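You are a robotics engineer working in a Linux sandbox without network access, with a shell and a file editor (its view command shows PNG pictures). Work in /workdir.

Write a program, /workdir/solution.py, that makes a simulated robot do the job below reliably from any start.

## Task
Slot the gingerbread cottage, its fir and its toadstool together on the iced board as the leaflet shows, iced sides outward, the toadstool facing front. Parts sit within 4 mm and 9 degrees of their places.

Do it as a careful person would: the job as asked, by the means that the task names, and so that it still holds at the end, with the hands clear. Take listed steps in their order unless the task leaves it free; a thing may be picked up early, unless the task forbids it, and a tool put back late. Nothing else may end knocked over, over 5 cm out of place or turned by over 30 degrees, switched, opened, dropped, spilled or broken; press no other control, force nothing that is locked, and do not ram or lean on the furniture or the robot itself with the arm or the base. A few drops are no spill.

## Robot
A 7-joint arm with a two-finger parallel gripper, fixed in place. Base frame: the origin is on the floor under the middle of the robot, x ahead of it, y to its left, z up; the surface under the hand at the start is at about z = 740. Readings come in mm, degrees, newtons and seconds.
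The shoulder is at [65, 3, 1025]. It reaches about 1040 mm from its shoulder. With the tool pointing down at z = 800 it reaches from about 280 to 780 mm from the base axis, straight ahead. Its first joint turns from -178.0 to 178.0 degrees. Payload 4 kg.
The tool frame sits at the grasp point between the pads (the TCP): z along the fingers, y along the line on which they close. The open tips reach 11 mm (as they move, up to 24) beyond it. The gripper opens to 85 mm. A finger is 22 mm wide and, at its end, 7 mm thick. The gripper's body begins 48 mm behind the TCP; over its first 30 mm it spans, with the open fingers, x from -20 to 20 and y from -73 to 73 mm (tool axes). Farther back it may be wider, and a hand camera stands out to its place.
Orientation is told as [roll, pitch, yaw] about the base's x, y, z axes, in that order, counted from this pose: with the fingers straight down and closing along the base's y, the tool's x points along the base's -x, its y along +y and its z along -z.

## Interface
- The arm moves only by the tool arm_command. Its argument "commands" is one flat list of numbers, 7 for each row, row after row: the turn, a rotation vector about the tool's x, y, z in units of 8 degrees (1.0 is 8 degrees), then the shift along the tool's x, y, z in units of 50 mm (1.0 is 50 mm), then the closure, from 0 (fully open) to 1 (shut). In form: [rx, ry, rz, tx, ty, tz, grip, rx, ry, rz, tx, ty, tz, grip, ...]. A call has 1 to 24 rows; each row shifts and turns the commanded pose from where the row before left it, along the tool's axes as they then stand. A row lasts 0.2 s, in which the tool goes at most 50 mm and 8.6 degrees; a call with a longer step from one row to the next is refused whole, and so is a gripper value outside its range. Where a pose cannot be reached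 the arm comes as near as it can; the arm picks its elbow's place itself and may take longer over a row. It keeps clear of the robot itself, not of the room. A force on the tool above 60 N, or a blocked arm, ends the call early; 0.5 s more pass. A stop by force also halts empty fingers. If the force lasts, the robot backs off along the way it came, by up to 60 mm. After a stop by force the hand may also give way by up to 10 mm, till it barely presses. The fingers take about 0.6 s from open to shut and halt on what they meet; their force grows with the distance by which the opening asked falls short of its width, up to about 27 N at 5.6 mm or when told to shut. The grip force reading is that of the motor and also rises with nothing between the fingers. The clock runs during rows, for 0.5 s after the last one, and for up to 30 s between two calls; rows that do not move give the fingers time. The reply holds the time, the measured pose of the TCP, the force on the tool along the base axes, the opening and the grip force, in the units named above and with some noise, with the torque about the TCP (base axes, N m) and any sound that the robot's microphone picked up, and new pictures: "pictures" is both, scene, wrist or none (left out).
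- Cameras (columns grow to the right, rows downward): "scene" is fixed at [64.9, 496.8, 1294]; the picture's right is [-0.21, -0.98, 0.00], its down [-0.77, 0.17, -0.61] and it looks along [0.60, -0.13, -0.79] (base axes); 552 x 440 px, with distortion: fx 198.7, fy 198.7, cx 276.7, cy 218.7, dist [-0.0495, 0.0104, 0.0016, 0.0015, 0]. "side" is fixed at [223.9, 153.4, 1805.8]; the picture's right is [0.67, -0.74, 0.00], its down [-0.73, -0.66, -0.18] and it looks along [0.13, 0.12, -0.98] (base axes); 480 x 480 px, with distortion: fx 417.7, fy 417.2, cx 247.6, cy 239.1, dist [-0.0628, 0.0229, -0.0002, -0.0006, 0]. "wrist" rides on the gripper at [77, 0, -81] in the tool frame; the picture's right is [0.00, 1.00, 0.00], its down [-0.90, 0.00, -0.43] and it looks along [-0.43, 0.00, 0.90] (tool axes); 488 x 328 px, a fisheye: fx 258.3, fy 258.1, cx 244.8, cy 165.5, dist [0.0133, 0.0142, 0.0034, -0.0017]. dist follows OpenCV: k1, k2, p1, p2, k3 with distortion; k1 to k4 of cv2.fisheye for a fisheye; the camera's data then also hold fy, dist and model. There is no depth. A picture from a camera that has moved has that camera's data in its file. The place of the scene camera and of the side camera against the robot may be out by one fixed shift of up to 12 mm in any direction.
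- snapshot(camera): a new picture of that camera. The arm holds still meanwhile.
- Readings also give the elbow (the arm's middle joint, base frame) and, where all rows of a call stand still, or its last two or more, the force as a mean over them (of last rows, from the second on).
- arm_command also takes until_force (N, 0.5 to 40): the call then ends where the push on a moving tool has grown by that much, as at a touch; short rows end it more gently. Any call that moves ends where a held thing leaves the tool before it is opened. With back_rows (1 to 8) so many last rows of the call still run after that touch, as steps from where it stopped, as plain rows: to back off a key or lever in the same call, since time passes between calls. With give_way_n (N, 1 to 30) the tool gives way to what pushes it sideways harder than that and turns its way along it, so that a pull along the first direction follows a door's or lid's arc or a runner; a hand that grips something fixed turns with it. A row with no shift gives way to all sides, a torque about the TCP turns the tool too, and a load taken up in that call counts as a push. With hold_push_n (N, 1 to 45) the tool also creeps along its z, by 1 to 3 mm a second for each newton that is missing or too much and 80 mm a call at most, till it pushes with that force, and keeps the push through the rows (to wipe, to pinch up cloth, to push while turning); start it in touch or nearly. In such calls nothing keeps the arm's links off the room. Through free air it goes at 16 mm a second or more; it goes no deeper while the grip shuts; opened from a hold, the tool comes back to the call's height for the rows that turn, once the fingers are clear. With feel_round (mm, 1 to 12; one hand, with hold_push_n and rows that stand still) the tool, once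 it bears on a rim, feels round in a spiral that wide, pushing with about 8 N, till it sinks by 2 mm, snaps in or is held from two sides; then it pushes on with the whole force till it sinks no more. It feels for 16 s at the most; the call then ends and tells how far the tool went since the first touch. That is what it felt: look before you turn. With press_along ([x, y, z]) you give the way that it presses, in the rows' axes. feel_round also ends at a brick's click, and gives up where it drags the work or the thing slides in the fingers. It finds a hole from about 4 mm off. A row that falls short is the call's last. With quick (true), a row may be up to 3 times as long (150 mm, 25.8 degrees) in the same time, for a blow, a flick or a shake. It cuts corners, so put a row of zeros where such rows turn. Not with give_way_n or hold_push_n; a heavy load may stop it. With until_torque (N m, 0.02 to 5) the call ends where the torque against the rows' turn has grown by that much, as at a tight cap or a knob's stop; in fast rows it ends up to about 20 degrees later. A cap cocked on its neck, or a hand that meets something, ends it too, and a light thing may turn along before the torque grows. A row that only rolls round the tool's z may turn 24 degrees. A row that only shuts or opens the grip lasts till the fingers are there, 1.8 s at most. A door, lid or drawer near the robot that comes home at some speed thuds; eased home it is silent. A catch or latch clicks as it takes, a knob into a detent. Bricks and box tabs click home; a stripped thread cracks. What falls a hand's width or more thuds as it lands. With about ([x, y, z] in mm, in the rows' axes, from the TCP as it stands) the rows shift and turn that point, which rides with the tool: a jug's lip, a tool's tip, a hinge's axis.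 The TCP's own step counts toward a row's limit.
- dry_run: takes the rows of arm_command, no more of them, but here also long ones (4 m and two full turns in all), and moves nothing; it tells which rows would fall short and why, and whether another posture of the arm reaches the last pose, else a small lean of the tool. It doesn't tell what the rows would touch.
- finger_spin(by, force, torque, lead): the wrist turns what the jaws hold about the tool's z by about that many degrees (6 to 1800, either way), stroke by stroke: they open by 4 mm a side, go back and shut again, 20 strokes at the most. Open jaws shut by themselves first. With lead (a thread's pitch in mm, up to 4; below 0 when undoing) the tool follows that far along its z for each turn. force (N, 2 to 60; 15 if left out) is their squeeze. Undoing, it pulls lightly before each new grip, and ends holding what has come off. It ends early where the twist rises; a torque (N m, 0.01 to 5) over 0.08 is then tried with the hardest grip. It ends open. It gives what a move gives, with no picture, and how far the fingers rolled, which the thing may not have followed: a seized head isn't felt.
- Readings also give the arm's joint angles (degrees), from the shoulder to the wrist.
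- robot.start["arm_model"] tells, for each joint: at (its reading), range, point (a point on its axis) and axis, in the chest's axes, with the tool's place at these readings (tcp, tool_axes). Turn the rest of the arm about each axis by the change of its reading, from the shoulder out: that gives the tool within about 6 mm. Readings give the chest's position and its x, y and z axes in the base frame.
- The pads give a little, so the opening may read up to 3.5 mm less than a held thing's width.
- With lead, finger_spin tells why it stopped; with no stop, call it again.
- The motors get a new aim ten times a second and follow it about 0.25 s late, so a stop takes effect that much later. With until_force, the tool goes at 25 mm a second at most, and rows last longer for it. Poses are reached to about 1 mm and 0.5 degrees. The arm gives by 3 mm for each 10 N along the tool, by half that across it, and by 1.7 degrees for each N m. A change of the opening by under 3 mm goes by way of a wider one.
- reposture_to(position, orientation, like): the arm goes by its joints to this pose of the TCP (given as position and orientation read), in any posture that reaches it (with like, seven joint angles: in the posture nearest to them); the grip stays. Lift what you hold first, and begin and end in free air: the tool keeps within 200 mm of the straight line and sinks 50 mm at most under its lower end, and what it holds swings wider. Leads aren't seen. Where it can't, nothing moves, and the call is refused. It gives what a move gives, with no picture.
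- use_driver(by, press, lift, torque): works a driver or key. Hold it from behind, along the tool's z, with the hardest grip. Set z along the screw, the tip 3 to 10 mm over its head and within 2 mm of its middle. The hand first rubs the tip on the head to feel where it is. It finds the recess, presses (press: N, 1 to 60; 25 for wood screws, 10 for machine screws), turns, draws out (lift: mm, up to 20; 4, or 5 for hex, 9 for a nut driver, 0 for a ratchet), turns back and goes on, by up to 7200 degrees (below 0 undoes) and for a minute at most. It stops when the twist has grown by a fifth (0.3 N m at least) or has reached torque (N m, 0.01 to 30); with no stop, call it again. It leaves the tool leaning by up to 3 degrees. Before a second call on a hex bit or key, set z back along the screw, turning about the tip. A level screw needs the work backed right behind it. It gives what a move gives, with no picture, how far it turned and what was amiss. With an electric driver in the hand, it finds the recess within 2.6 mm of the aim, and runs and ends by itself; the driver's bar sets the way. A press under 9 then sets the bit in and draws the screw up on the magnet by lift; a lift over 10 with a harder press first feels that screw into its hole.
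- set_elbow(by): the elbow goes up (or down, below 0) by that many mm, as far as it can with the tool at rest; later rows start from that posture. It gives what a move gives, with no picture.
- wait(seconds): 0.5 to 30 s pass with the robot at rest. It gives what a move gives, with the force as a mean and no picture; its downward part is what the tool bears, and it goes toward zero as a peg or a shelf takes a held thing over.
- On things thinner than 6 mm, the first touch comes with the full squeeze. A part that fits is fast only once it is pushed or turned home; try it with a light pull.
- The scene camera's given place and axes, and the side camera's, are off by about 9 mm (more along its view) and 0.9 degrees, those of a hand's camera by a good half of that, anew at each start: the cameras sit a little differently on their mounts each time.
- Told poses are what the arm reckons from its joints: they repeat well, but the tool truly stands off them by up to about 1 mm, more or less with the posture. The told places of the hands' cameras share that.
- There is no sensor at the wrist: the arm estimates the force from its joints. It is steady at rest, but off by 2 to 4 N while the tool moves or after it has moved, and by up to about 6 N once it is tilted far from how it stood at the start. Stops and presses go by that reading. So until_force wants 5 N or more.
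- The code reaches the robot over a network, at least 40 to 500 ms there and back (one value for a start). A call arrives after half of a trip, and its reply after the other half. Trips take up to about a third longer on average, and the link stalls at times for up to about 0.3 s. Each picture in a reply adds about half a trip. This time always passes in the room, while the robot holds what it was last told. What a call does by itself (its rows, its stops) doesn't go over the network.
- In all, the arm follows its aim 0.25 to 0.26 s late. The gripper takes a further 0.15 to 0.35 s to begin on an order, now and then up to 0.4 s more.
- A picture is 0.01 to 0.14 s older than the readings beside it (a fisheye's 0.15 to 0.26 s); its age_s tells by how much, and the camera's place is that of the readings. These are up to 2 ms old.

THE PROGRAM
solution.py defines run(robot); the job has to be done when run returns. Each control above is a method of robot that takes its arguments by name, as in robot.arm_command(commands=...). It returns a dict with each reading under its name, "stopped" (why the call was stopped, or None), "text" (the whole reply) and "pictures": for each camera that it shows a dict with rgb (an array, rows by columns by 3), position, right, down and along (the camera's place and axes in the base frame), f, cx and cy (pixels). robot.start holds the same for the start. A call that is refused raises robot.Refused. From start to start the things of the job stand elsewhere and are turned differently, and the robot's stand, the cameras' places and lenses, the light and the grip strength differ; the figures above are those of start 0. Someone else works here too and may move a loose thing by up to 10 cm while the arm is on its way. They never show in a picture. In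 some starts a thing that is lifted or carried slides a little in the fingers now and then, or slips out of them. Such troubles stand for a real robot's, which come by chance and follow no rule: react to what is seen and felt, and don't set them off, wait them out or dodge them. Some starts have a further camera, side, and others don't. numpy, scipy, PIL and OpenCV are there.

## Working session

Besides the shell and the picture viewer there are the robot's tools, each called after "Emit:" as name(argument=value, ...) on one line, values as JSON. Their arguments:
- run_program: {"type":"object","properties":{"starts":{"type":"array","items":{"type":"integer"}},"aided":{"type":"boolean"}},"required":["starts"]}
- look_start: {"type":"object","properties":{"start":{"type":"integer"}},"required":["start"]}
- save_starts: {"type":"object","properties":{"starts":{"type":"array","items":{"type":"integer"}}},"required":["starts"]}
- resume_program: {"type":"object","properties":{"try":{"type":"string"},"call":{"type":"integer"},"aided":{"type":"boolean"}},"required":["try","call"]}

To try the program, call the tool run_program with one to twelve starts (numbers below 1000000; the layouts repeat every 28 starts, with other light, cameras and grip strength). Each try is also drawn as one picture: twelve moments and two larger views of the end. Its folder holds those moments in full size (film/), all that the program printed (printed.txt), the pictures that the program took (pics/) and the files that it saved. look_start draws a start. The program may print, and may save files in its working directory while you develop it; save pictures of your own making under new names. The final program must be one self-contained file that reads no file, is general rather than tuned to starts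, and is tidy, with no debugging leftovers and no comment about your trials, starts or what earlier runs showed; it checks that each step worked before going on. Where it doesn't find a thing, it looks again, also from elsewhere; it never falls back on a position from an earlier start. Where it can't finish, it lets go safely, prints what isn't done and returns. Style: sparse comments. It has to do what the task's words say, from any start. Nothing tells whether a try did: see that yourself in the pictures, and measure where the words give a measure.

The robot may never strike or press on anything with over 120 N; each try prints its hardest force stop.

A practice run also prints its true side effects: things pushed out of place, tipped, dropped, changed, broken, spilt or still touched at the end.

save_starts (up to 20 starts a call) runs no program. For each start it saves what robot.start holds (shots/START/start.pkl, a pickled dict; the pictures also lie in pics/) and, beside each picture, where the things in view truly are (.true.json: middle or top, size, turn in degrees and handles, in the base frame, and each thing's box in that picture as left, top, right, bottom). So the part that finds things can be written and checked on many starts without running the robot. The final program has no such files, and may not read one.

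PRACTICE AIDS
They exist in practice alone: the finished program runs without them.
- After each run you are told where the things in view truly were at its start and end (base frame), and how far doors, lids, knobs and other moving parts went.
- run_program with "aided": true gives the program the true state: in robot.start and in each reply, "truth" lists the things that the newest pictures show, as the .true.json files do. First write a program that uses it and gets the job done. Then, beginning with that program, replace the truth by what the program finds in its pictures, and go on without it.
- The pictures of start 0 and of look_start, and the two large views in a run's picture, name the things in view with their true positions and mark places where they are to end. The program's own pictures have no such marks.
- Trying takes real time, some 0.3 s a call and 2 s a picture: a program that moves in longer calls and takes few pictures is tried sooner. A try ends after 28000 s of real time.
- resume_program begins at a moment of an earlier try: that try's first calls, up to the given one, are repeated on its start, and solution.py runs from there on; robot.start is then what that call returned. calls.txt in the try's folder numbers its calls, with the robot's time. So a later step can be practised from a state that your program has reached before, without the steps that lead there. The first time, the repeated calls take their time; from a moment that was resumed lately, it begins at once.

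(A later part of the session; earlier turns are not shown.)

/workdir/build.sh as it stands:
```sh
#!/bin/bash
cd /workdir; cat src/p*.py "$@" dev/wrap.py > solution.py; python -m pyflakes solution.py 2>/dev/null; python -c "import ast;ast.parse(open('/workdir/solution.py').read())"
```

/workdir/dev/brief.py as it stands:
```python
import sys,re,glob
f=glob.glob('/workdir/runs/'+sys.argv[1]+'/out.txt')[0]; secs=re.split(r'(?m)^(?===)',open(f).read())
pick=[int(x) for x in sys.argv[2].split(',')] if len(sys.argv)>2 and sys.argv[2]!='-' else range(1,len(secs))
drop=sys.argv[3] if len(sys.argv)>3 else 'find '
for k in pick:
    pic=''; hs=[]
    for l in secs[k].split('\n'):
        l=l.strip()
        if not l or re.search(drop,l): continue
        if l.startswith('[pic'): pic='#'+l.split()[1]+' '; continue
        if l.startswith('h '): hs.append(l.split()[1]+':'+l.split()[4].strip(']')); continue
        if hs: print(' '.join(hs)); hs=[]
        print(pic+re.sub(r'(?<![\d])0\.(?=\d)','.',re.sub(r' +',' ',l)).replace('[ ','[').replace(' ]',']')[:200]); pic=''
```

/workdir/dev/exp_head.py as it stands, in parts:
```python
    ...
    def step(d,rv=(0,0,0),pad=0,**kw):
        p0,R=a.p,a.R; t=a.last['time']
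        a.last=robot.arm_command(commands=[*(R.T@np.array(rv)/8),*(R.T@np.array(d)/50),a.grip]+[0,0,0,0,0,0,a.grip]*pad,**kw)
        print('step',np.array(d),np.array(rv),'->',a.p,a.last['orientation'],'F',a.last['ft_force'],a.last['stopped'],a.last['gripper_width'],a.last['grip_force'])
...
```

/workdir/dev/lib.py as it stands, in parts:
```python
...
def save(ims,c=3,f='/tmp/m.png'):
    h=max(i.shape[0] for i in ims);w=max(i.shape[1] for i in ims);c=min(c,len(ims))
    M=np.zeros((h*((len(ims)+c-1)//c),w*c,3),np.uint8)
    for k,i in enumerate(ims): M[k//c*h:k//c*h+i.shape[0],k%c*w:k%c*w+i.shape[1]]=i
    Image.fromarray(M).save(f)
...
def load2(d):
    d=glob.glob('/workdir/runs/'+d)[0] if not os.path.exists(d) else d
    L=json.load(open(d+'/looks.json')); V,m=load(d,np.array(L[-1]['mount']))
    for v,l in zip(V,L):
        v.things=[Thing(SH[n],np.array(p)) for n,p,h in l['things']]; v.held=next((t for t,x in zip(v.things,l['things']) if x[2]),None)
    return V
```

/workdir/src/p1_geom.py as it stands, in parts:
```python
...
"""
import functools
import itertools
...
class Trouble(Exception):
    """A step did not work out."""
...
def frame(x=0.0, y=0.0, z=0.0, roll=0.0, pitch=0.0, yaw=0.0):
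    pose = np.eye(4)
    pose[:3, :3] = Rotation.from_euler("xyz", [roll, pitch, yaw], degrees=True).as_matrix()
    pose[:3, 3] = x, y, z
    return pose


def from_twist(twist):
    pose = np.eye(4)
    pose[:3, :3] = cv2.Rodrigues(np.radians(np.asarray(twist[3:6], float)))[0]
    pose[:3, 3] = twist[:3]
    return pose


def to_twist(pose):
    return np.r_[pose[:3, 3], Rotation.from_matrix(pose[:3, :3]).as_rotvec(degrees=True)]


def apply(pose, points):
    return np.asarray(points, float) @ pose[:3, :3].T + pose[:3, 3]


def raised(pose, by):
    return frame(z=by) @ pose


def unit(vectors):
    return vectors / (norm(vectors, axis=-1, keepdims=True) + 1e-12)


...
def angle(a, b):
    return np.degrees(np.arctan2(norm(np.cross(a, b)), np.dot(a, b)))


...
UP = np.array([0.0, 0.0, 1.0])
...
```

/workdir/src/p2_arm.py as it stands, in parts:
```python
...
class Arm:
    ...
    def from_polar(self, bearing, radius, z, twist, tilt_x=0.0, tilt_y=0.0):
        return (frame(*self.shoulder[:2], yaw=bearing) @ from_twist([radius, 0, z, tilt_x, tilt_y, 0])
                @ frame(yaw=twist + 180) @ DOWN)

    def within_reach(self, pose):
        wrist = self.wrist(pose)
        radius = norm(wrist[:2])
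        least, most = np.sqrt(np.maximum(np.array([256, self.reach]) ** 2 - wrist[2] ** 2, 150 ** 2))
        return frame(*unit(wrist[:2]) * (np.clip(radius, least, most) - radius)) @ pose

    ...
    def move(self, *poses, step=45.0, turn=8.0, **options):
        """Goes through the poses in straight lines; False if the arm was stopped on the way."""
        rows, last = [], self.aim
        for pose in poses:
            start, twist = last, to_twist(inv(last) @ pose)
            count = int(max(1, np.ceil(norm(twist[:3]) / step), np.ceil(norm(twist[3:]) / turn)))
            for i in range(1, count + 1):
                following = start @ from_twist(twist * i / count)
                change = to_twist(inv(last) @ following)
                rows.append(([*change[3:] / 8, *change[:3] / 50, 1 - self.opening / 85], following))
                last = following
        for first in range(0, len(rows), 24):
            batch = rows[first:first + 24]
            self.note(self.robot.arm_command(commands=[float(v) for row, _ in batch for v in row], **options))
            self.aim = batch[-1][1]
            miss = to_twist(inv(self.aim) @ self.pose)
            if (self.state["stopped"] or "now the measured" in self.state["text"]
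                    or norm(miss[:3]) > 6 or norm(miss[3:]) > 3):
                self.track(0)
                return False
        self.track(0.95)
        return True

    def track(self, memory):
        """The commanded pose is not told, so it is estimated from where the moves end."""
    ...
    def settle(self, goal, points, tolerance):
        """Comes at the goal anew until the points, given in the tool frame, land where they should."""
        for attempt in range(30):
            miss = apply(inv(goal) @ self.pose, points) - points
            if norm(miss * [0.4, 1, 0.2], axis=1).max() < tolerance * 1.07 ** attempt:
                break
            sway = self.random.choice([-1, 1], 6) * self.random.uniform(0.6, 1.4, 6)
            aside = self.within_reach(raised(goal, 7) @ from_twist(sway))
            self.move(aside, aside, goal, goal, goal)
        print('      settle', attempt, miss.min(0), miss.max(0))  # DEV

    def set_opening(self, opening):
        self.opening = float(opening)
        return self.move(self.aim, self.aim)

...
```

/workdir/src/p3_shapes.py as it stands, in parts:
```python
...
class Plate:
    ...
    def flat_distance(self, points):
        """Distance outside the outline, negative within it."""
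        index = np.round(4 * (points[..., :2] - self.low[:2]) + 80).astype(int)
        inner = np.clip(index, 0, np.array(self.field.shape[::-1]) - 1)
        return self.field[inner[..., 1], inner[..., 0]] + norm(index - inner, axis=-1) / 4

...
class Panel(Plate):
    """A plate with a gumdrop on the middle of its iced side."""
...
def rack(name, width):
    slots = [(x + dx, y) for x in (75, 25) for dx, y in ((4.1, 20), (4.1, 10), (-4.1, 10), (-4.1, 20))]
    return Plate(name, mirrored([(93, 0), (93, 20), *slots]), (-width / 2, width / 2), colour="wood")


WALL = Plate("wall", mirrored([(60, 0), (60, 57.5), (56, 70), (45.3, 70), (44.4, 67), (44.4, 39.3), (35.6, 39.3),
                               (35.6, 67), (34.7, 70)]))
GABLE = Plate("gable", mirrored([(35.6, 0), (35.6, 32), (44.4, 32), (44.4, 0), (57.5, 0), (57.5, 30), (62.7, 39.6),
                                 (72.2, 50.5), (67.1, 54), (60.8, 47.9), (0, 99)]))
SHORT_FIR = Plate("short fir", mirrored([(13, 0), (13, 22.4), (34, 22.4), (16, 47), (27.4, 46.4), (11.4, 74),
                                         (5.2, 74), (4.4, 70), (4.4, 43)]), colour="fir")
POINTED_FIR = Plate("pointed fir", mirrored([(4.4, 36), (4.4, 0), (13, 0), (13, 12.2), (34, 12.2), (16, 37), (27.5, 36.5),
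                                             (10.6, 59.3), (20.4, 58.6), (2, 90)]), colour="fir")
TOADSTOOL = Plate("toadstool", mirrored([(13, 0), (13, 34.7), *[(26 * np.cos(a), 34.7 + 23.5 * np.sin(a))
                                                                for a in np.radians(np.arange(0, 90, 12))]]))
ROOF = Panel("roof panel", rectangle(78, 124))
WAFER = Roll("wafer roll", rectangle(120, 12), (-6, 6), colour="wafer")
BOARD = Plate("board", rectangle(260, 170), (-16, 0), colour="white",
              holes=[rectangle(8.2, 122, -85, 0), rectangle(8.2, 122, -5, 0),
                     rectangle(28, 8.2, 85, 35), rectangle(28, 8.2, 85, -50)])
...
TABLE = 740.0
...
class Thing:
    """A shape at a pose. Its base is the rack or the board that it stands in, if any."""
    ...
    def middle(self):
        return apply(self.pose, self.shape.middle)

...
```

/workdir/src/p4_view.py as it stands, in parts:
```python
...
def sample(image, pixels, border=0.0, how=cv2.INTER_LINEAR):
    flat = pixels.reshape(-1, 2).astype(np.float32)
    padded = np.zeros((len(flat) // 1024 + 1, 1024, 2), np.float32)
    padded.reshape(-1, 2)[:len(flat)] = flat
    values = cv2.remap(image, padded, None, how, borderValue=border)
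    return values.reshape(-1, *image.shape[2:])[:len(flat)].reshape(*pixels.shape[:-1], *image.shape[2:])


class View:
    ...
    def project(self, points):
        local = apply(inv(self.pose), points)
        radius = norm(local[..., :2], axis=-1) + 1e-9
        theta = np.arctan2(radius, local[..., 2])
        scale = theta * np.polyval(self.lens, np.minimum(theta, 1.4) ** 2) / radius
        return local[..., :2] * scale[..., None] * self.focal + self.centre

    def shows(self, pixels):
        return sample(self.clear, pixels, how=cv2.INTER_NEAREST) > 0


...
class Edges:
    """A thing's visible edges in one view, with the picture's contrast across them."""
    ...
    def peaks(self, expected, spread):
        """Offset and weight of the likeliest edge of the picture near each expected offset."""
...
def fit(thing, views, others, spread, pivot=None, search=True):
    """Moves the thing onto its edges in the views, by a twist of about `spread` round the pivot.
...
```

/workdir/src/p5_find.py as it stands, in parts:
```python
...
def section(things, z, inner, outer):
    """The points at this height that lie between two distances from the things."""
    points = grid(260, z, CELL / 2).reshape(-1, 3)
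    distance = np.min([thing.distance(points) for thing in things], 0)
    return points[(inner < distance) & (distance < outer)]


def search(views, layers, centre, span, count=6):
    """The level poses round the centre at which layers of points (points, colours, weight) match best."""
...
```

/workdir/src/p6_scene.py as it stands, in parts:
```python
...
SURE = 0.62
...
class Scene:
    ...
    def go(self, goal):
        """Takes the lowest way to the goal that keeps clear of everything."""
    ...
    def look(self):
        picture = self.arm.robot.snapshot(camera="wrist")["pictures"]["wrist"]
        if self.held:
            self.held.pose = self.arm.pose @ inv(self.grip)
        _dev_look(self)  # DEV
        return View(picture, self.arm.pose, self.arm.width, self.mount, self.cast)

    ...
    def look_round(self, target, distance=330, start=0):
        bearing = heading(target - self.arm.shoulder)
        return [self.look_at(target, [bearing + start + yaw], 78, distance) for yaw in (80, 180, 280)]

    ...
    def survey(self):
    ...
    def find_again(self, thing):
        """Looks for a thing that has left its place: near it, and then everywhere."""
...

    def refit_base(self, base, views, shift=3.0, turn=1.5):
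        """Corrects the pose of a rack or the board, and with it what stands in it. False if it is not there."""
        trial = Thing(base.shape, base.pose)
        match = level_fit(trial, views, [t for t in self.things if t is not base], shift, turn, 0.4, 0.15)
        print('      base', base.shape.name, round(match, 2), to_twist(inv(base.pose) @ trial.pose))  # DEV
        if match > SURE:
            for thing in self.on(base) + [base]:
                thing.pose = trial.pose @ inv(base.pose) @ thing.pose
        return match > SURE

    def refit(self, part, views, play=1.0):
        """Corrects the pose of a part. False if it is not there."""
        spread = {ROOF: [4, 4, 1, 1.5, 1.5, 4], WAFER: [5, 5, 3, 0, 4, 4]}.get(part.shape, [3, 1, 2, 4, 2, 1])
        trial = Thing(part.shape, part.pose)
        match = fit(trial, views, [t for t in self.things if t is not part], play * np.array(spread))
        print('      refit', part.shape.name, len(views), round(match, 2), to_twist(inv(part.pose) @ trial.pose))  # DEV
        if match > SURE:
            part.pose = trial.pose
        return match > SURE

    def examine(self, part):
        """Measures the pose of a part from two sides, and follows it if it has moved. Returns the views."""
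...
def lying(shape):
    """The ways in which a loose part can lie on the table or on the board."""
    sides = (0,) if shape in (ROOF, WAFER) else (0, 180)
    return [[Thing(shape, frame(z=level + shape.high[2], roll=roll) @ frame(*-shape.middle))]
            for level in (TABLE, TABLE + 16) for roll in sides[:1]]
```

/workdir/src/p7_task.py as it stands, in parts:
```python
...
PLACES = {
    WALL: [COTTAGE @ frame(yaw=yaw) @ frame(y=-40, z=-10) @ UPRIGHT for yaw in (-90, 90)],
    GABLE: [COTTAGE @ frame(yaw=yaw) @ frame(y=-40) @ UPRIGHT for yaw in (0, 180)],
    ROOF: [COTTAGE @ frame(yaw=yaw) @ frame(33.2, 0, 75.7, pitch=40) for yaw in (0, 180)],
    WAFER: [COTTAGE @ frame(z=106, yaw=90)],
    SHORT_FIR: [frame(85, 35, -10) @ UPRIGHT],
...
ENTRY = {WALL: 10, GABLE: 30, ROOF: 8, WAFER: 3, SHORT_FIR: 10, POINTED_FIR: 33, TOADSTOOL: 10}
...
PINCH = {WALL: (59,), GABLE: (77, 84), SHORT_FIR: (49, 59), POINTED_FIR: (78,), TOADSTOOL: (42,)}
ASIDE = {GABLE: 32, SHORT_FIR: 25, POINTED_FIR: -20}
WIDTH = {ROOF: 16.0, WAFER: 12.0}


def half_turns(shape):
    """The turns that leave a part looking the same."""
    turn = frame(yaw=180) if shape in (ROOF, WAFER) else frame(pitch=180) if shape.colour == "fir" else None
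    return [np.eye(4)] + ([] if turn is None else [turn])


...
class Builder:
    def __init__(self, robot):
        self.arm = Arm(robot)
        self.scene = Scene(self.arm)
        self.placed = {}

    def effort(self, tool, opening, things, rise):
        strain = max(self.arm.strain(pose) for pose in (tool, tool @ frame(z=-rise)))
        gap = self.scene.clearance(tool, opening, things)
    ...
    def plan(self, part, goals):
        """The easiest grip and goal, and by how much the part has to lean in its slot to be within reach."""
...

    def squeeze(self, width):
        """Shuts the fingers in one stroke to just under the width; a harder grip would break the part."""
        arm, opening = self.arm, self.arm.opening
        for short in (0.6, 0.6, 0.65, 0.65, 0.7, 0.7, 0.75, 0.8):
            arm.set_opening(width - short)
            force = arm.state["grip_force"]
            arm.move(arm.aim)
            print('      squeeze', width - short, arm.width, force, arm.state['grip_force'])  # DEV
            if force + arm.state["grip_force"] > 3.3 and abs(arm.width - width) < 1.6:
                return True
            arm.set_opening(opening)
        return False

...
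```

View /tmp/m.png

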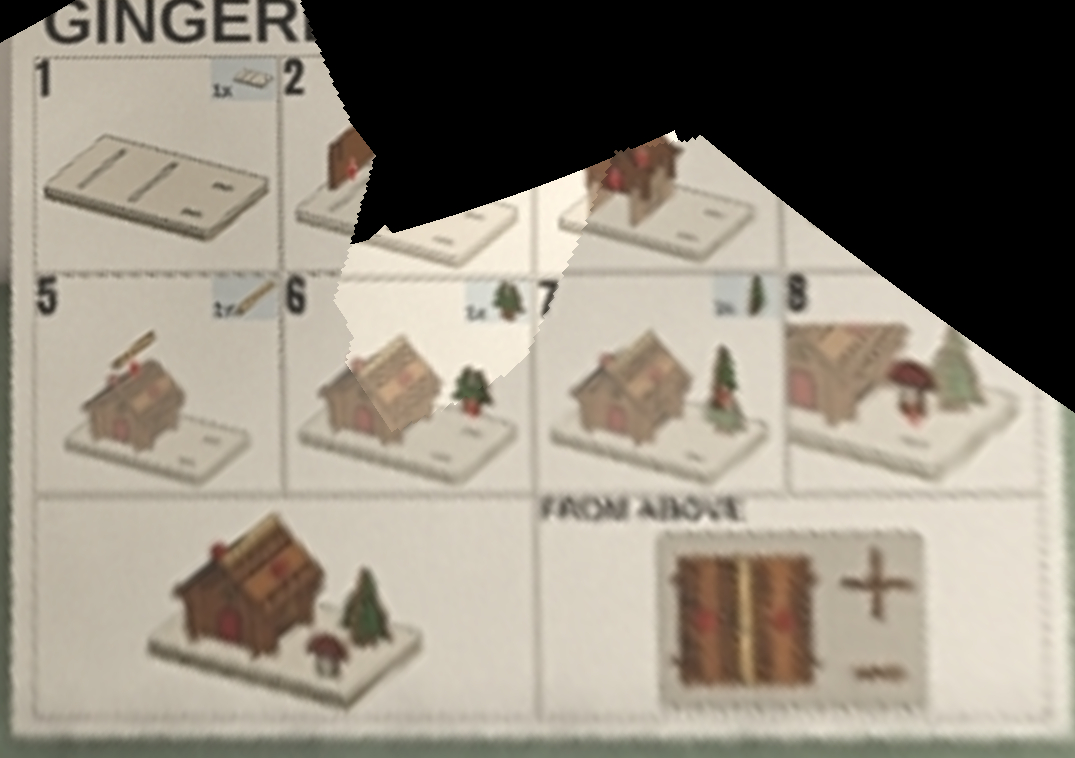

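```bash
cd /workdir; python - <<'E'
s=open('src/p7_task.py').read()
head=s[:s.index('    def squeeze(self, width):')]
head=head.replace("frame(z=106, yaw=90)","frame(z=107, yaw=90)")
head=head.replace("""ASIDE = {GABLE: 32, SHORT_FIR: 25, POINTED_FIR: -20}
WIDTH = {ROOF: 16.0, WAFER: 12.0}
""","""# From a standing part's place to a flat spot on the board beside it.
ASIDE = {WALL: frame(0, 10, -25), GABLE: frame(0, 0, 32), SHORT_FIR: frame(0, 10, 25),
         POINTED_FIR: frame(-48, 0, 22), TOADSTOOL: frame(0, 10, -25)}
WIDTH = {ROOF: 16.0, WAFER: 12.0}
""")
head=head.replace("""        self.placed = {}

""","""        self.placed = {}
        self.origin = self.reference = None

""")
body='''    def squeeze(self, part, pose, grip):
        """Takes hold of the part at this pose. The fingers shut in one stroke and lightly, or it would break."""
        arm, scene = self.arm, self.scene
        width, opening = WIDTH.get(part.shape, 7.0), arm.opening
        offset = to_twist(inv(pose) @ arm.pose @ inv(grip))
        for more in (0, 0, 0.05, 0.05, 0.1, 0.1, 0.15, 0.2):
            arm.set_opening(width - (2.2 if part.shape is ROOF else 0.6) - more)
            force = arm.state["grip_force"]
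            arm.move(arm.aim)
            print('      squeeze', arm.opening, arm.width, force, arm.state['grip_force'])  # DEV
            if force + arm.state["grip_force"] > 3.3 and abs(arm.width - width) < 1.6:
                break
            arm.set_opening(opening)
        else:
            raise Trouble(f"the fingers got no hold of the {part.shape.name}")
        unguided = [1, 1, 0, 0, 0, 1] if part.shape in PINCH else [1, 0, 1, 0, 1, part.shape is ROOF]
        scene.held, scene.grip, part.base = part, from_twist(offset * unguided) @ grip, None
        self.reference = scene.look()

    def pick(self, part, goals):
        """Takes the part up. Returns the key of the goal that the grip is meant for."""
        arm, scene = self.arm, self.scene
        views = scene.examine(part)
        grip, lean, key, turn = self.plan(part, goals)
        above = frame(z=-45 if part.shape in PINCH else -30)
        arm.opening = WIDTH.get(part.shape, 7.0) + 13 + 2.5 * abs(lean)
        scene.go(arm.within_reach(part.pose @ frame(roll=lean) @ grip @ above))
        view = scene.look()
        if not (scene.refit(part, [view], 0.5) and scene.refit(part, views + [view], 0.5)):
            raise Trouble(f"the {part.shape.name} has moved")
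        pose, grip = part.pose @ frame(roll=lean) @ turn, turn @ grip
        tool = pose @ grip
        self.origin = Thing(part.shape, pose, part.base)
        arm.settle(arm.within_reach(tool @ above), apply(inv(grip), part.shape.samples[0]), 0.6)
        if not arm.move(tool @ frame(z=-20), tool, tool, step=10, until_force=8):
            raise Trouble(f"the {part.shape.name} is out of reach")
        self.squeeze(part, pose, grip)
        out = pose[:3, 1] if part.shape in PINCH else UP
        arm.move(frame(*14 * out) @ tool, step=4)
        arm.move(arm.within_reach(frame(*60 * out) @ tool), step=20)
        return key

    def has_slid(self, view):
        """Whether the edges across a standing part have moved in the picture since the last look at it."""
        scene, before, self.reference = self.scene, self.reference, view
        if scene.held.shape not in PINCH:
            return False
        after = copy.copy(before)
        after.rgb = view.rgb
        part = Thing(scene.held.shape, before.tool @ inv(scene.grip))
        before, after = Edges(part, before, [], 6), Edges(part, after, [], 6)
        offsets, weights = before.peaks(np.zeros(len(before.local)), 2.0)
        again, found = after.peaks(offsets, 1.0)
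        stayed = np.average((abs(again - offsets) < 1.3) & (found > 0.2),
                            weights=weights ** 2 * (abs(before.local[:, 2]) < 3) + 1e-6)
        print('      stayed %.2f' % stayed, 'SLID' * int(stayed < 0.55))  # DEV
        return stayed < 0.55

    def gauge(self, view, along=0.3):
        """Measures how the held part sits in the fingers."""
        scene, part = self.scene, self.scene.held
        pads = scene.grip @ frame(z=14)
        spreads = ([[along, 0.5, 0.2, 0.4, 0.1, 0.4], [along, 1, 0.5, 2, 0.1, 2]] if part.shape in PINCH
                   else [[1.5, 0.5, 1, 3, 5, 5], [8, 1, 6, 8, 18, 18]])
        for spread in spreads:
            trial = Thing(part.shape, part.pose)
            match = fit(trial, [view], [t for t in scene.things if t is not part], spread, pads)
            print('      gauge', round(match, 2), to_twist(inv(part.pose @ pads) @ trial.pose @ pads), self.arm.width, self.arm.state['grip_force'])  # DEV
            if match > SURE:
                scene.grip, part.pose = inv(trial.pose) @ view.tool, trial.pose
                return

    def regrip(self, spot):
        """Stands the held part on the board, lets it settle between the loosened fingers and takes it anew."""
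        arm, scene = self.arm, self.scene
        print('   REGRIP')  # DEV
        start, tool = arm.aim, raised(spot, 0.5) @ scene.grip
        arm.move(raised(tool, 20), step=20)
        arm.move(tool, tool, step=3)
        arm.set_opening(14)
        part, scene.held = scene.held, None
        part.pose = spot
        self.squeeze(part, spot, scene.grip)
        self.gauge(self.reference, 10)
        arm.move(start, step=15)

    def hover(self, place):
        """Brings the held part near its place and measures it and the board. Returns the way out of the place."""
        scene, shape = self.scene, self.scene.held.shape
        slid = self.reference is None
        for _ in range(8):
            goal = scene.board.pose @ place
            way = goal[:3, 2] if shape is ROOF else UP
            beside = goal @ ASIDE.get(shape, np.eye(4))
            scene.go(frame(*way * (ENTRY[shape] + 45 + goal[2, 3] - beside[2, 3])) @ beside @ scene.grip)
            view = scene.look()
            slid = slid or self.has_slid(view)
            if not scene.refit_base(scene.board, [view]):
                scene.find_again(scene.board)
            elif slid:
                self.regrip(scene.board.pose @ place @ ASIDE[shape])
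                slid = False
            else:
                self.gauge(view)
                return way
        raise Trouble(f"the {shape.name} cannot be lined up with the board")

    def lower(self, seat, way, start, end):
        """Lowers the held part in short steps; it yields in the light grip if it meets something."""
        for height in np.linspace(start, end, int(np.ceil((start - end) / 2.2)) + 1)[1:]:
            pose = frame(*height * way) @ seat
            self.arm.move(pose, pose)
            print('        h %.1f' % height, self.arm.state['ft_force'], self.arm.state['grip_force'], to_twist(inv(pose) @ self.arm.pose))  # DEV
        return not self.has_slid(self.scene.look())

    def put(self, place):
        """Sets the held part into its place on the board and lets go."""
        arm, scene, part = self.arm, self.scene, self.scene.held
        entry, standing = ENTRY[part.shape], part.shape in PINCH
        foot = part.shape.samples[0][part.shape.samples[0][:, 1] < 1]
        heights = (entry + 2, entry - 4, 0.5) if standing else (entry + 2, 0.5)
        for along, across in ((0, 0), (0, 0), (0, 0), (0, 0.5), (0, -0.5), (0.9, 0), (-0.9, 0), (0, 0), (0, 0)):
            way = self.hover(place)
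            seat = scene.board.pose @ place @ scene.grip
            arm.move(frame(*way * (entry + 45)) @ seat, *[frame(*way * (entry + 6)) @ seat] * 3, step=12)
            scene.refit_base(scene.board, [scene.look()], 1.5, 0.7)
            nudge = frame(along, 0, across) if standing else frame(x=-0.8 * (part.shape is ROOF))
            seat = scene.board.pose @ place @ nudge @ scene.grip
            arm.settle(frame(*way * heights[0]) @ seat, apply(inv(scene.grip), foot), 0.19 if standing else 0.5)
            if all(self.lower(seat, way, *stage) for stage in zip(heights, heights[1:])):
                self.let_go()
                part.pose, part.base = scene.board.pose @ place, scene.board
                return
            print('   BLOCKED')  # DEV
            self.reference = None
            arm.move(frame(*way * (entry + 45)) @ seat, step=12)
        raise Trouble(f"the {part.shape.name} does not go into its place")

    def set_down(self, pose, base=None):
        """Sets the held part down on the table or back into its rack."""
        arm, scene, part = self.arm, self.scene, self.scene.held
        tool = pose @ scene.grip
        scene.go(arm.within_reach(raised(tool, 50)))
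        arm.settle(arm.within_reach(raised(tool, 14)), apply(inv(scene.grip), part.shape.samples[0]), 0.4)
        arm.move(raised(tool, 0.5), raised(tool, 0.5), step=2)
        self.let_go()
        part.base = base

    def let_go(self):
        arm, scene = self.arm, self.scene
        part, scene.held = scene.held, None
        part.pose = arm.pose @ inv(scene.grip)
        arm.set_opening(WIDTH.get(part.shape, 7) + 11)
        self.withdraw()

    def withdraw(self):
        self.arm.move(self.arm.within_reach(self.arm.aim @ frame(z=-50)), step=15)
        self.arm.opening = 85.0

    def recover(self):
        """Gets the hand empty and clear after something went wrong."""
        arm, scene = self.arm, self.scene
        if scene.held and arm.state["grip_force"] > 0.8:
            arm.move(arm.within_reach(raised(arm.aim, 40)), step=12)
            self.set_down(self.origin.pose, self.origin.base)
        elif scene.held:
            self.let_go()
        else:
            self.withdraw()

    def persist(self, step, *arguments):
        for tries_left in range(7, -1, -1):
            try:
                return step(*arguments)
            except Trouble as trouble:
                print('   TROUBLE', trouble)  # DEV
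                self.recover()
                if not tries_left:
                    raise trouble

    def move_aside(self, part):
        """Takes a part that lies on the board to a free spot on the table."""
        scene = self.scene
        print('==', 'aside', 'call', _R.n)  # DEV
        spots = {i: spot @ lying(part.shape)[0][0].pose for i, spot in enumerate(scene.free_spots(part.shape))}
        self.set_down(spots[self.pick(part, spots)])
        scene.examine(part)

    def misfit(self, part, place):
        """How far a part is from a place, as a share of what is allowed."""
        goal = self.scene.board.pose @ place
        shift = norm(part.middle - apply(goal, part.shape.middle))
        if part.shape is WAFER:
            turn = min(angle(part.pose[:3, 0], side * goal[:3, 0]) for side in (-1, 1))
        else:
            turn = min(norm(to_twist(inv(goal @ half) @ part.pose)[3:]) for half in half_turns(part.shape))
        print('   RESULT', part.shape.name, np.array([shift, turn]), to_twist(inv(goal) @ part.pose))  # DEV
        return max(shift / 4, turn / 9)

    def fit_part(self, part):
        scene, places = self.scene, PLACES[part.shape]
        print('==', part.shape.name, 'call', _R.n)  # DEV
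        key = self.pick(part, {i: scene.board.pose @ place for i, place in enumerate(places)
                               if (part.shape, i) not in self.placed})
        self.put(places[key])
        scene.examine(part)
        if self.misfit(part, places[key]) > 0.75:
            raise Trouble(f"the {part.shape.name} does not sit in its place")
        self.placed[part.shape, key] = part

    def build(self):
        scene = self.scene
        scene.survey()
        for part in scene.things:
            if part.shape in WIDTH and BOARD.flat_distance(apply(inv(scene.board.pose), part.points)).min() < -3:
                self.persist(self.move_aside, part)
        for shape in PLACES:
            for part in sorted((t for t in scene.things if t.shape is shape), key=lambda t: norm(t.middle[:2])):
                self.persist(self.fit_part, part)
        scene.look_round(scene.board.middle + 60 * UP, 250)


def run(robot):
    builder = Builder(robot)
    builder.build()
'''
open('src/p7_task.py','w').write(head+body)

s=open('src/p1_geom.py').read(); s=s.replace("import functools","import copy\nimport functools"); open('src/p1_geom.py','w').write(s)
s=open('src/p2_arm.py').read()
s=s.replace('''            if (self.state["stopped"] or "now the measured" in self.state["text"]
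                    or norm(miss[:3]) > 6 or norm(miss[3:]) > 3):
                self.track(0)
''','''            if self.state["stopped"]:
                self.track(0)
                raise Trouble(self.state["stopped"])
            if "now the measured" in self.state["text"] or norm(miss[:3]) > 6 or norm(miss[3:]) > 3:
                self.track(0)
''').replace("False if the arm was stopped on the way.","False if the arm fell short.").replace("miss * [0.4, 1, 0.2]","miss * [0.65, 1, 0.2]")
s=s.replace("print('      settle', attempt, miss.min(0), miss.max(0))","print('      settle', attempt, miss[abs(miss).argmax(0),[0,1,2]])")
open('src/p2_arm.py','w').write(s)
s=open('src/p6_scene.py').read()
s=s.replace('''        trial = Thing(part.shape, part.pose)
        match = fit(trial, views, [t for t in self.things if t is not part], play''','''        if part.shape is WAFER and part.base:
            spread = [5, 0.5, 0.5, 0, 0.4, 0.4]
        trial = Thing(part.shape, part.pose)
        match = fit(trial, views, [t for t in self.things if t is not part], play''')
s=s.replace('''    def refit_base(self''','''    def free_spots(self, shape):
        """Level poses on the table with the most bare table round the shape."""
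        area = section([Thing(shape, frame(z=TABLE))], TABLE, -99, 50)
        found = search(self.overview, [(area, "table", 1)], self.arm.from_polar(30, 380, 0, 0)[:3, 3], 330, 20)
        print('   spots', [(round(float(s), 2), p[:2, 3].round()) for s, p in found[:6]])  # DEV
        return [spot for score, spot in found if score > found[0][0] - 0.03]

    def refit_base(self''')
open('src/p6_scene.py','w').write(s)
E
./build.sh; cat > dev/sum.py <<'E'
import sys,re,glob
for d in sorted(glob.glob('/workdir/runs/'+sys.argv[1]+'*'),key=lambda d:(d.split('_')[0],int(d.split('start')[-1]))):
    t=open(d+'/out.txt').read(); o=[]; 
    for k,s in enumerate(re.split(r'(?m)^(?===)',t)):
        name=s.split('call')[0][3:].strip().replace(' panel','').replace(' roll','').replace('pointed fir','pfir').replace('short fir','sfir').replace('toadstool','toad') if k else 'S'
        f=''
        for l in s.split('\n'):
            if 'BLOCKED' in l: f+='B'
            elif 'REGRIP' in l: f+='R'
            elif 'TROUBLE' in l: f+='<'+l.split('TROUBLE')[1].strip()[-45:].replace('; the commanded pose is now the measured one','')+'>' if 'left the' not in l else '<LOST>'
            elif 'heard' in l: f+='('+re.search(r'heard: ([^\']*)',l)[1]+')'
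            elif 'tight route' in l: f+='t'
            elif 'RESULT' in l: f+='='+re.search(r'\[ *([\d.]+)',l)[1][:3]
        o.append(f'{k}{name}{f}')
    print(d.split('/')[-1],*o,'EXC '+t.strip().split('\n')[-2] if 'Traceback' in t else '',t.strip().split('\n')[-1])
E
```

```text
(no output)
```

Emit:
run_program(starts=[1,4,19,8])

```text
start 1: the program ran to its end; ended at 476 s after 304 calls; force stops 0; side effects: none; picture: runs/020_start1/film.png
truly, at the start (base frame, mm): iced cottage board middle [363.0, 440.0, 748.0], turned -155.0 degrees; gingerbread wall middle [74.0, 512.0, 785.0], turned -21.0 degrees; gingerbread gable middle [110.0, 605.0, 799.0], turned -21.0 degrees; gingerbread roof panel middle [466.0, 212.0, 751.0], turned -63.0 degrees; gingerbread wall middle [92.0, 559.0, 785.0], turned -21.0 degrees; gingerbread gable middle [128.0, 652.0, 799.0], turned -21.0 degrees; gingerbread roof panel middle [576.0, 331.0, 751.0], turned -66.0 degrees; wafer roll middle [423.0, 433.0, 762.0], turned -156.0 degrees; toadstool biscuit middle [688.0, 189.0, 779.0], turned -30.0 degrees; short fir biscuit middle [713.0, 233.0, 787.0], turned -30.0 degrees; pointed fir biscuit middle [738.0, 276.0, 795.0], turned -30.0 degrees; long biscuit rack middle [101.0, 582.0, 750.0], turned -21.0 degrees; cottage leaflet middle [565.0, 615.0, 873.0], turned -45.0 degrees
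truly, at the end (base frame, mm): iced cottage board middle [363.0, 440.0, 748.0], turned -155.0 degrees; gingerbread wall middle [367.0, 443.0, 781.0], turned -65.0 degrees; gingerbread gable middle [386.0, 496.0, 806.0], turned -155.0 degrees; gingerbread roof panel middle [369.0, 444.0, 838.0], turned 25.0 degrees; gingerbread wall middle [439.0, 477.0, 781.0], turned 115.0 degrees; gingerbread gable middle [420.0, 424.0, 805.0], turned 25.0 degrees; gingerbread roof panel middle [512.0, 398.0, 787.0], turned -117.0 degrees; wafer roll middle [556.0, 88.0, 746.0], turned -100.0 degrees; toadstool biscuit middle [688.0, 189.0, 779.0], turned -30.0 degrees; short fir biscuit middle [713.0, 233.0, 787.0], turned -30.0 degrees; pointed fir biscuit middle [738.0, 276.0, 795.0], turned -30.0 degrees; cottage leaflet middle [565.0, 615.0, 873.0], turned -45.0 degrees; short biscuit rack middle [700.0, 211.0, 750.0], turned -30.0 degrees
EXC

start 4: the program ran to its end; ended at 669 s after 452 calls; force stops 0; side effects: none; picture: runs/020_start4/film.png
truly, at the start (base frame, mm): iced cottage board middle [436.0, 479.0, 748.0], turned -33.0 degrees; gingerbread wall middle [227.0, 589.0, 785.0], turned -34.0 degrees; gingerbread gable middle [283.0, 672.0, 799.0], turned -34.0 degrees; gingerbread roof panel middle [342.0, 323.0, 751.0], turned -137.0 degrees; gingerbread wall middle [255.0, 630.0, 785.0], turned -34.0 degrees; gingerbread gable middle [310.0, 713.0, 799.0], turned -34.0 degrees; gingerbread roof panel middle [607.0, 295.0, 751.0], turned -90.0 degrees; wafer roll middle [439.0, 220.0, 746.0], turned 7.0 degrees; toadstool biscuit middle [703.0, 127.0, 779.0], turned -14.0 degrees; short fir biscuit middle [715.0, 176.0,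 787.0], turned -14.0 degrees; pointed fir biscuit middle [728.0, 224.0, 795.0], turned -14.0 degrees; short biscuit rack middle [709.0, 152.0, 750.0], turned -14.0 degrees
truly, at the end (base frame, mm): iced cottage board middle [436.0, 479.0, 748.0], turned -33.0 degrees; gingerbread wall middle [365.0, 526.0, 781.0], turned -123.0 degrees; gingerbread gable middle [377.0, 471.0, 805.0], turned -33.0 degrees; gingerbread roof panel middle [431.0, 483.0, 838.0], turned -33.0 degrees; gingerbread wall middle [432.0, 482.0, 781.0], turned 57.0 degrees; gingerbread gable middle [421.0, 538.0, 805.0], turned 147.0 degrees; gingerbread roof panel middle [367.0, 525.0, 838.0], turned -33.0 degrees; wafer roll middle [399.0, 504.0, 863.0], turned 57.0 degrees; toadstool biscuit middle [479.0, 391.0, 775.0], turned -33.0 degrees; short fir biscuit middle [527.0, 462.0, 783.0], turned 147.0 degrees; pointed fir biscuit middle [526.0, 462.0, 801.0], turned 57.0 degrees; cottage leaflet middle [619.0, 620.0, 873.0], turned -43.0 degrees; long biscuit rack middle [269.0, 651.0, 750.0], turned -34.0 degrees

start 19: the program ran to its end; ended at 756 s after 530 calls; force stops 0; side effects: none; picture: runs/020_start19/film.png
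truly, at the start (base frame, mm): iced cottage board middle [361.0, 328.0, 748.0], turned -140.0 degrees; gingerbread wall middle [57.0, 482.0, 785.0], turned -45.0 degrees; gingerbread gable middle [127.0, 553.0, 799.0], turned -45.0 degrees; gingerbread roof panel middle [407.0, 134.0, 751.0], turned -43.0 degrees; gingerbread wall middle [92.0, 517.0, 785.0], turned -45.0 degrees; gingerbread gable middle [162.0, 589.0, 799.0], turned -45.0 degrees; gingerbread roof panel middle [545.0, 221.0, 751.0], turned 7.0 degrees; wafer roll middle [523.0, 7.0, 756.0], turned 52.0 degrees; toadstool biscuit middle [610.0, 96.0, 779.0], turned -46.0 degrees; short fir biscuit middle [646.0, 131.0, 787.0], turned -46.0 degrees; pointed fir biscuit middle [682.0, 166.0, 795.0], turned -46.0 degrees; short biscuit rack middle [628.0, 113.0, 750.0], turned -46.0 degrees
truly, at the end (base frame, mm): iced cottage board middle [361.0, 328.0, 748.0], turned -140.0 degrees; gingerbread wall middle [426.0, 382.0, 781.0], turned 130.0 degrees; gingerbread gable middle [370.0, 387.0, 805.0], turned -141.0 degrees; gingerbread roof panel middle [366.0, 331.0, 838.0], turned 39.0 degrees; gingerbread wall middle [364.0, 331.0, 781.0], turned -51.0 degrees; gingerbread gable middle [420.0, 325.0, 805.0], turned 39.0 degrees; gingerbread roof panel middle [425.0, 380.0, 838.0], turned 39.0 degrees; wafer roll middle [395.0, 356.0, 863.0], turned -51.0 degrees; toadstool biscuit middle [264.0, 312.0, 775.0], turned -141.0 degrees; short fir biscuit middle [318.0, 246.0, 783.0], turned 40.0 degrees; pointed fir biscuit middle [318.0, 246.0, 801.0], turned -50.0 degrees; cottage leaflet middle [532.0, 574.0, 873.0], turned -45.0 degrees; long biscuit rack middle [109.0, 535.0, 750.0], turned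 -45.0 degrees; short biscuit rack middle [628.0, 113.0, 750.0], turned -46.0 degrees

start 8: the program ran to its end; ended at 765 s after 455 calls; force stops 0; side effects: none; picture: runs/020_start8/film.png
truly, at the start (base frame, mm): iced cottage board middle [261.0, 377.0, 748.0], turned -44.0 degrees; gingerbread wall middle [33.0, 463.0, 785.0], turned -36.0 degrees; gingerbread gable middle [91.0, 544.0, 799.0], turned -36.0 degrees; gingerbread roof panel middle [364.0, 187.0, 751.0], turned -41.0 degrees; gingerbread wall middle [62.0, 504.0, 785.0], turned -36.0 degrees; gingerbread gable middle [120.0, 585.0, 799.0], turned -36.0 degrees; gingerbread roof panel middle [591.0, 346.0, 751.0], turned 129.0 degrees; wafer roll middle [528.0, 39.0, 746.0], turned 174.0 degrees; toadstool biscuit middle [592.0, 162.0, 779.0], turned -56.0 degrees; short fir biscuit middle [633.0, 190.0, 787.0], turned -56.0 degrees; pointed fir biscuit middle [675.0, 218.0, 795.0], turned -56.0 degrees; cottage leaflet middle [444.0, 635.0, 873.0], turned -46.0 degrees; long biscuit rack middle [77.0, 524.0, 750.0], turned -36.0 degrees; short biscuit rack middle [613.0, 176.0, 750.0], turned -56.0 degrees
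truly, at the end (base frame, mm): iced cottage board middle [261.0, 377.0, 748.0], turned -44.0 degrees; gingerbread wall middle [200.0, 436.0, 781.0], turned -134.0 degrees; gingerbread gable middle [256.0, 437.0, 805.0], turned 136.0 degrees; gingerbread roof panel middle [256.0, 382.0, 838.0], turned -44.0 degrees; gingerbread wall middle [258.0, 380.0, 781.0], turned 46.0 degrees; gingerbread gable middle [201.0, 379.0, 805.0], turned -44.0 degrees; gingerbread roof panel middle [201.0, 434.0, 838.0], turned -44.0 degrees; wafer roll middle [229.0, 409.0, 863.0], turned -134.0 degrees; toadstool biscuit middle [288.0, 281.0, 775.0], turned -44.0 degrees; short fir biscuit middle [347.0, 343.0, 783.0], turned -44.0 degrees; pointed fir biscuit middle [347.0, 343.0, 801.0], turned -134.0 degrees; long biscuit rack middle [77.0, 524.0, 750.0], turned -36.0 degrees; cottage leaflet middle [444.0, 635.0, 873.0], turned -46.0 degrees
```

```bash
cd /workdir; python dev/sum.py 020
```

```text
020_start1 0S 1aside 2wall=0.7 3wall=0.4 4gable=0.6 5gable=0.8 6roof=0.6 7roof<the arm was held up on its way> EXC  cpu 38 pics 80
020_start4 0S 1wall=0.8 2wall=0.6 3gable=0.7 4gable=0.5 5roof=0.3 6roof=1.0 7wafer=0.5 8sfir=0.5 9pfir=0.6 10toad=1.3  cpu 42 pics 121
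020_start8 0S 1wall=0.3 2wall=0.6 3gable=0.5 4gable=0.6 5roof=0.3 6roof=0.9 7wafer=0.4 8sfir=0.5 9pfir=0.5 10toadBR=1.2  cpu 41 pics 126
020_start19 0S 1wall=0.3 2wallBRBR=1. 3gable=0.2 4gable=0.5 5roof=0.6 6roof=0.1 7wafer=0.3 8sfirBR=0.4 9pfir=0.5 10toad=1.1  cpu 43 pics 137
```

```bash
cd /workdir; python dev/brief.py 020_start1 7 | cut -c1-260 | grep -v -E '^(File|~|\^)'; grep -E '^(29[6-9]|30[0-4]) ' runs/020_start1/calls.log | cut -c1-150; python dev/brief.py 020_start19 2,8 'refit|squeeze|rack' | cut -c1-110; python dev/brief.py 020_start8 10 'refit|squeeze|rack' | cut -c1-110
```

```text
== roof panel call 288
#77 refit roof panel 2 .85 [1.12 -.17 .22 -.56 .08 -.3]
plan 252.4 lean 0 1 pick [31.92 611.61 775.55 82.19 19.69 -3.24] put [51.02 616.21 861.28 -26.16 8.73 17.88]
#78 refit roof panel 1 1.0 [-.02 .21 -.62 -.05 .08 .09]
refit roof panel 3 .9 [.06 -.12 .32 .18 .03 -0.]
settle 1 [.35 .39 .18]
squeeze 13.8 16.4 5.9 5.6
#79 !! call 302 arm_command ['out of reach, approached as far as the arm can: row 13 (row 13: joint 6 at its end (1 is at the shoulder); short by 25.0 mm and 5.0 degrees)'] None
TROUBLE the arm was held up on its way
!! call 304 arm_command ['stopped in row 8: the held thing left the tool; the commanded pose is now the measured one'] stopped in row 8: the held thing left the tool; the commanded pose is now the mea
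Traceback (most recent call last):
return step(*arguments)
self.put(places[key])
way = self.hover(place)
scene.go(frame(*way * (ENTRY[shape] + 45 + goal[2, 3] - beside[2, 3])) @ beside @ scene.grip)
raise Trouble("the arm was held up on its way")
<run_path>.Trouble: the arm was held up on its way
During handling of the above exception, another exception occurred:
Traceback (most recent call last):
try: _run(_R)
builder.build()
self.persist(self.fit_part, part)
self.recover()
self.set_down(self.origin.pose, self.origin.base)
scene.go(arm.within_reach(raised(tool, 50)))
if not arm.move(*best[1], goal, goal):
raise Trouble(self.state["stopped"])
<run_path>.Trouble: stopped in row 8: the held thing left the tool; the commanded pose is now the measured one
cpu 38 pics 80
296 arm_command 5 463.4 [578.3, 323.6, 775.0] [0.4, 19.7, -66.0] [-0.7, -0.1, -0.3] 29.2 0.1 [12.5, 58.8, -20.0, 69.6, -3.4, 53.1, 92.8] 
297 arm_command 2 464.8 [578.6, 323.5, 775.1] [0.4, 19.7, -65.5] [-0.3, -0.2, -0.8] 16.4 5.9 [12.4, 59.0, -20.1, 69.3, -3.3, 53.5, 93.2] 
298 arm_command 1 465.6 [578.6, 323.6, 775.1] [0.4, 19.7, -65.5] [-0.3, -0.4, -0.8] 16.4 5.6 [12.4, 59.0, -20.1, 69.3, -3.3, 53.5, 93.2] 
299 snapshot 0 
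300 arm_command 4 467.2 [578.7, 323.8, 789.6] [0.4, 19.7, -65.5] [0.2, 0.2, -2.0] 16.4 5.4 [12.4, 57.7, -20.3, 68.9, -3.3, 55.0, 92.8] 
301 arm_command 3 468.4 [578.9, 323.8, 835.3] [0.4, 19.7, -65.6] [1.0, 0.5, -2.4] 16.4 5.3 [12.3, 54.2, -20.8, 67.2, -3.5, 59.9, 91.3] 
302 arm_command 15 472.2 [469.9, 470.3, 898.0] [-2.9, -18.9, -150.2] [1.2, 0.2, -0.9] 16.4 5.1 [45.2, 74.0, 3.5, 6.8, -11.9, 116.5, -18.1] ['out of re
303 arm_command 4 473.6 [458.8, 459.6, 938.7] [-2.9, -18.9, -150.2] [0.5, -0.4, -1.9] 16.4 5.7 [45.4, 67.1, 3.3, 15.0, -11.4, 115.3, -17.7] 
304 arm_command 14 475.6 [522.9, 396.9, 884.4] [-15.7, 0.5, -109.8] [0.5, -0.4, -1.6] 14.5 0.1 [31.7, 56.3, -6.4, 48.2, -7.9, 84.4, 36.0] ['stopped in
== wall call 93
#32 plan 2.3 lean 0 1 pick [86.49 518.57 822.5 48.91 .16 -.31] put [47.39 450.79 818.33 82.16 -.15 -.17]
#33 settle 0 [-.51 .4 .52]
#35 stayed .99
base board .96 [.02 .44 .04 -.09 .07 .03]
gauge .9 [-.4 .02 .03 .2 -.02 .12] 6.7 2.0
#36 base board .96 [.08 -.2 .16 -.07 .02 -.01]
settle 11 [.28 .3 -.39]
10.0:-0.8 8.0:2.3 6.0:2.6
#37 stayed .37 SLID
BLOCKED
#38 base board .97 [.26 -.07 .11 -.04 -0. .05]
REGRIP
#39 gauge .92 [-.49 -.08 .06 -.38 .01 .13] 6.7 2.7
#40 stayed .99
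base board .96 [-.12 -.19 -.14 -.03 .04 0.]
gauge .86 [-.17 -.04 .03 -.08 0. -.02] 6.7 2.5
#41 base board .96 [.03 .34 .06 -.03 0. -.02]
settle 2 [-.03 -.06 -.17]
10.0:-0.4 8.0:2.8 6.0:3.1
#42 stayed .71
4.2:3.1 2.3:3.3 0.5:3.1
#43 stayed .22 SLID
BLOCKED
#44 base board .97 [-.11 -.04 .06 .02 -0. .03]
REGRIP
#45 gauge .87 [-.19 .02 .06 -.2 .01 .02] 6.7 2.2
#46 stayed .89
base board .97 [.18 -.37 -.02 -.02 .01 -0.]
gauge .88 [-.14 -.05 .04 -.02 -0. -.01] 6.7 2.1
#47 base board .96 [-.07 .16 .02 -.01 -0. -.02]
settle 5 [-.03 -.17 -.38]
10.0:-0.4 8.0:-0.7 6.0:-0.5
#48 stayed .94
4.2:-0.2 2.3:-0.3 0.5:-0.7
#49 stayed .99
#51 base board .97 [.13 .25 -.13 .09 -.04 -.06]
RESULT wall [1. .21] [-.88 -.15 -.03 -.01 .1 .18]
== short fir call 372
#100 plan 1.9 lean 0 0 pick [12.65 600.52 811.87 -58.73 -.1 -.21] put [43.78 357.43 808.02 -4.23 -.08 -.28]
#101 settle 0 [.12 -.14 .3]
#103 stayed 1.00
base board .94 [.26 .47 .17 -.01 -.03 -.05]
gauge .67 [-.13 -.11 -.05 .06 0. -.02] 6.7 2.3
#104 base board .92 [.03 .15 .24 -.01 -.04 .03]
settle 4 [.08 .18 -.78]
10.0:0.4 8.0:2.2 6.0:2.4
#105 stayed .00 SLID
BLOCKED
#106 base board .94 [-.14 -.16 .09 0. -.01 -.01]
REGRIP
#107 gauge .76 [1.53 -.04 0. .08 -0. .01] 6.7 1.9
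#108 stayed 1.00
base board .95 [.06 .01 .01 -.01 .01 .1]
gauge .83 [-.04 .06 -0. .07 -0. .04] 6.7 2.0
#109 base board .93 [.09 .03 -.07 .01 0. -.06]
settle 4 [-.22 .09 -.89]
10.0:1.3 8.0:1.4 6.0:1.4
#110 stayed 1.00
4.2:1.2 2.3:1.3 0.5:1.6
#111 stayed 1.00
#113 base board .96 [-.06 .29 -.1 .03 .03 -.03]
RESULT short fir [.45 .36] [-.17 -.36 .02 -.14 -.29 .15]
== toadstool call 399
#109 plan .0 lean 0 0 pick [16.85 555.53 804.12 -72.95 .11 -.37] put [51.1 362.11 801.31 -95.17 -.04 .05]
#110 settle 0 [.3 -.4 -.41]
#112 stayed 1.00
base board .94 [.07 -.33 .01 0. .02 .03]
gauge .84 [-.08 .08 -.01 0. -0. .01] 6.8 3.4
#113 base board .94 [.11 -.27 -.06 -.01 .05 .01]
settle 1 [-.01 -.08 -.31]
10.0:3.4 8.0:3.2 6.0:2.5
#114 stayed .48 SLID
BLOCKED
#115 base board .91 [.18 .39 .08 -0. 0. -.08]
REGRIP
#116 gauge .74 [-.02 .02 -0. -.02 -0. -.03] 6.8 2.9
#117 stayed 1.00
base board .93 [-.24 -.02 .09 .01 .01 .05]
gauge .8 [.01 .03 .01 -0. -0. -.02] 6.8 2.5
#118 base board .94 [0. .06 -.05 -.01 .02 -.12]
settle 1 [-.16 .07 -.16]
10.0:2.3 8.0:1.7 6.0:1.9
#119 stayed .87
4.2:1.5 2.3:1.0 0.5:1.4
#120 stayed .70
#122 base board .97 [-.06 -.28 -.01 .02 .03 .12]
RESULT toadstool [1.2 .28] [.58 -.91 .34 .26 .04 -.11]
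#125 cpu 41 pics 126
```

```bash
cd /workdir; cat > dev/e_wait.py <<'E'
def run(robot):
    print(robot.start['text']); print(robot.wait(seconds=2)['text']); robot.snapshot(camera='wrist')
E
./build.sh dev/e_wait.py; cd dev; python - <<'E'
from lib import *
V=load2('020_start4'); C=[]
for k,v in enumerate(V):
  for t in v.things:
    if t.shape is ROOF and t is not v.held and k>70:
        g=apply(t.pose,Panel.GUMDROP); d=v.pose[:3,3]-g; a=angle(d,t.pose[:3,2]); px=v.project(g[None])
        if v.shows(px+[[0,0],[15,0],[-15,0],[0,15],[0,-15]]).all() and 55<a<95: C.append((norm(d),k,a,t))
ims=[]
for d,k,a,t in sorted(C,key=lambda c:c[0])[:4]:
    v=V[k]; z=t.pose[:3,2]; x=unit(np.cross(v.pose[:3,3]-t.middle,z)); X,Z=np.meshgrid(np.arange(-15,15,.1),np.arange(25,-5,-.1))
    im=sample(v.rgb,v.project(t.middle+X[...,None]*x+Z[...,None]*z),how=cv2.INTER_CUBIC).copy()
    for zz in (3.5,11.5,18.5): cv2.line(im,(0,int((25-zz)*10)),(60,int((25-zz)*10)),(0,255,255))
    cv2.putText(im,'%d deg'%a,(5,15),0,.5,(255,255,0)); ims.append(im)
save(ims,4)
E
```

```text
(no output)
```

Emit:
resume_program(try="020_start1", call=304)

```text
start 1: the program ran to its end; ended at 478 s after 2 calls; force stops 0; side effects: none; picture: runs/021_start1/film.png
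truly, at the start (base frame, mm): iced cottage board middle [363.0, 440.0, 748.0], turned -155.0 degrees; gingerbread wall middle [74.0, 512.0, 785.0], turned -21.0 degrees; gingerbread gable middle [110.0, 605.0, 799.0], turned -21.0 degrees; gingerbread roof panel middle [466.0, 212.0, 751.0], turned -63.0 degrees; gingerbread wall middle [92.0, 559.0, 785.0], turned -21.0 degrees; gingerbread gable middle [128.0, 652.0, 799.0], turned -21.0 degrees; gingerbread roof panel middle [576.0, 331.0, 751.0], turned -66.0 degrees; wafer roll middle [423.0, 433.0, 762.0], turned -156.0 degrees; toadstool biscuit middle [688.0, 189.0, 779.0], turned -30.0 degrees; short fir biscuit middle [713.0, 233.0, 787.0], turned -30.0 degrees; pointed fir biscuit middle [738.0, 276.0, 795.0], turned -30.0 degrees; long biscuit rack middle [101.0, 582.0, 750.0], turned -21.0 degrees; cottage leaflet middle [565.0, 615.0, 873.0], turned -45.0 degrees
truly, at the end (base frame, mm): iced cottage board middle [363.0, 440.0, 748.0], turned -155.0 degrees; gingerbread wall middle [367.0, 443.0, 781.0], turned -65.0 degrees; gingerbread gable middle [386.0, 496.0, 806.0], turned -155.0 degrees; gingerbread roof panel middle [369.0, 444.0, 838.0], turned 25.0 degrees; gingerbread wall middle [439.0, 477.0, 781.0], turned 115.0 degrees; gingerbread gable middle [420.0, 424.0, 805.0], turned 25.0 degrees; gingerbread roof panel middle [512.0, 398.0, 787.0], turned -117.0 degrees; wafer roll middle [556.0, 88.0, 746.0], turned -100.0 degrees; toadstool biscuit middle [688.0, 189.0, 779.0], turned -30.0 degrees; short fir biscuit middle [713.0, 233.0, 787.0], turned -30.0 degrees; pointed fir biscuit middle [738.0, 276.0, 795.0], turned -30.0 degrees; cottage leaflet middle [565.0, 615.0, 873.0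], turned -45.0 degrees; short biscuit rack middle [700.0, 211.0, 750.0], turned -30.0 degrees
```

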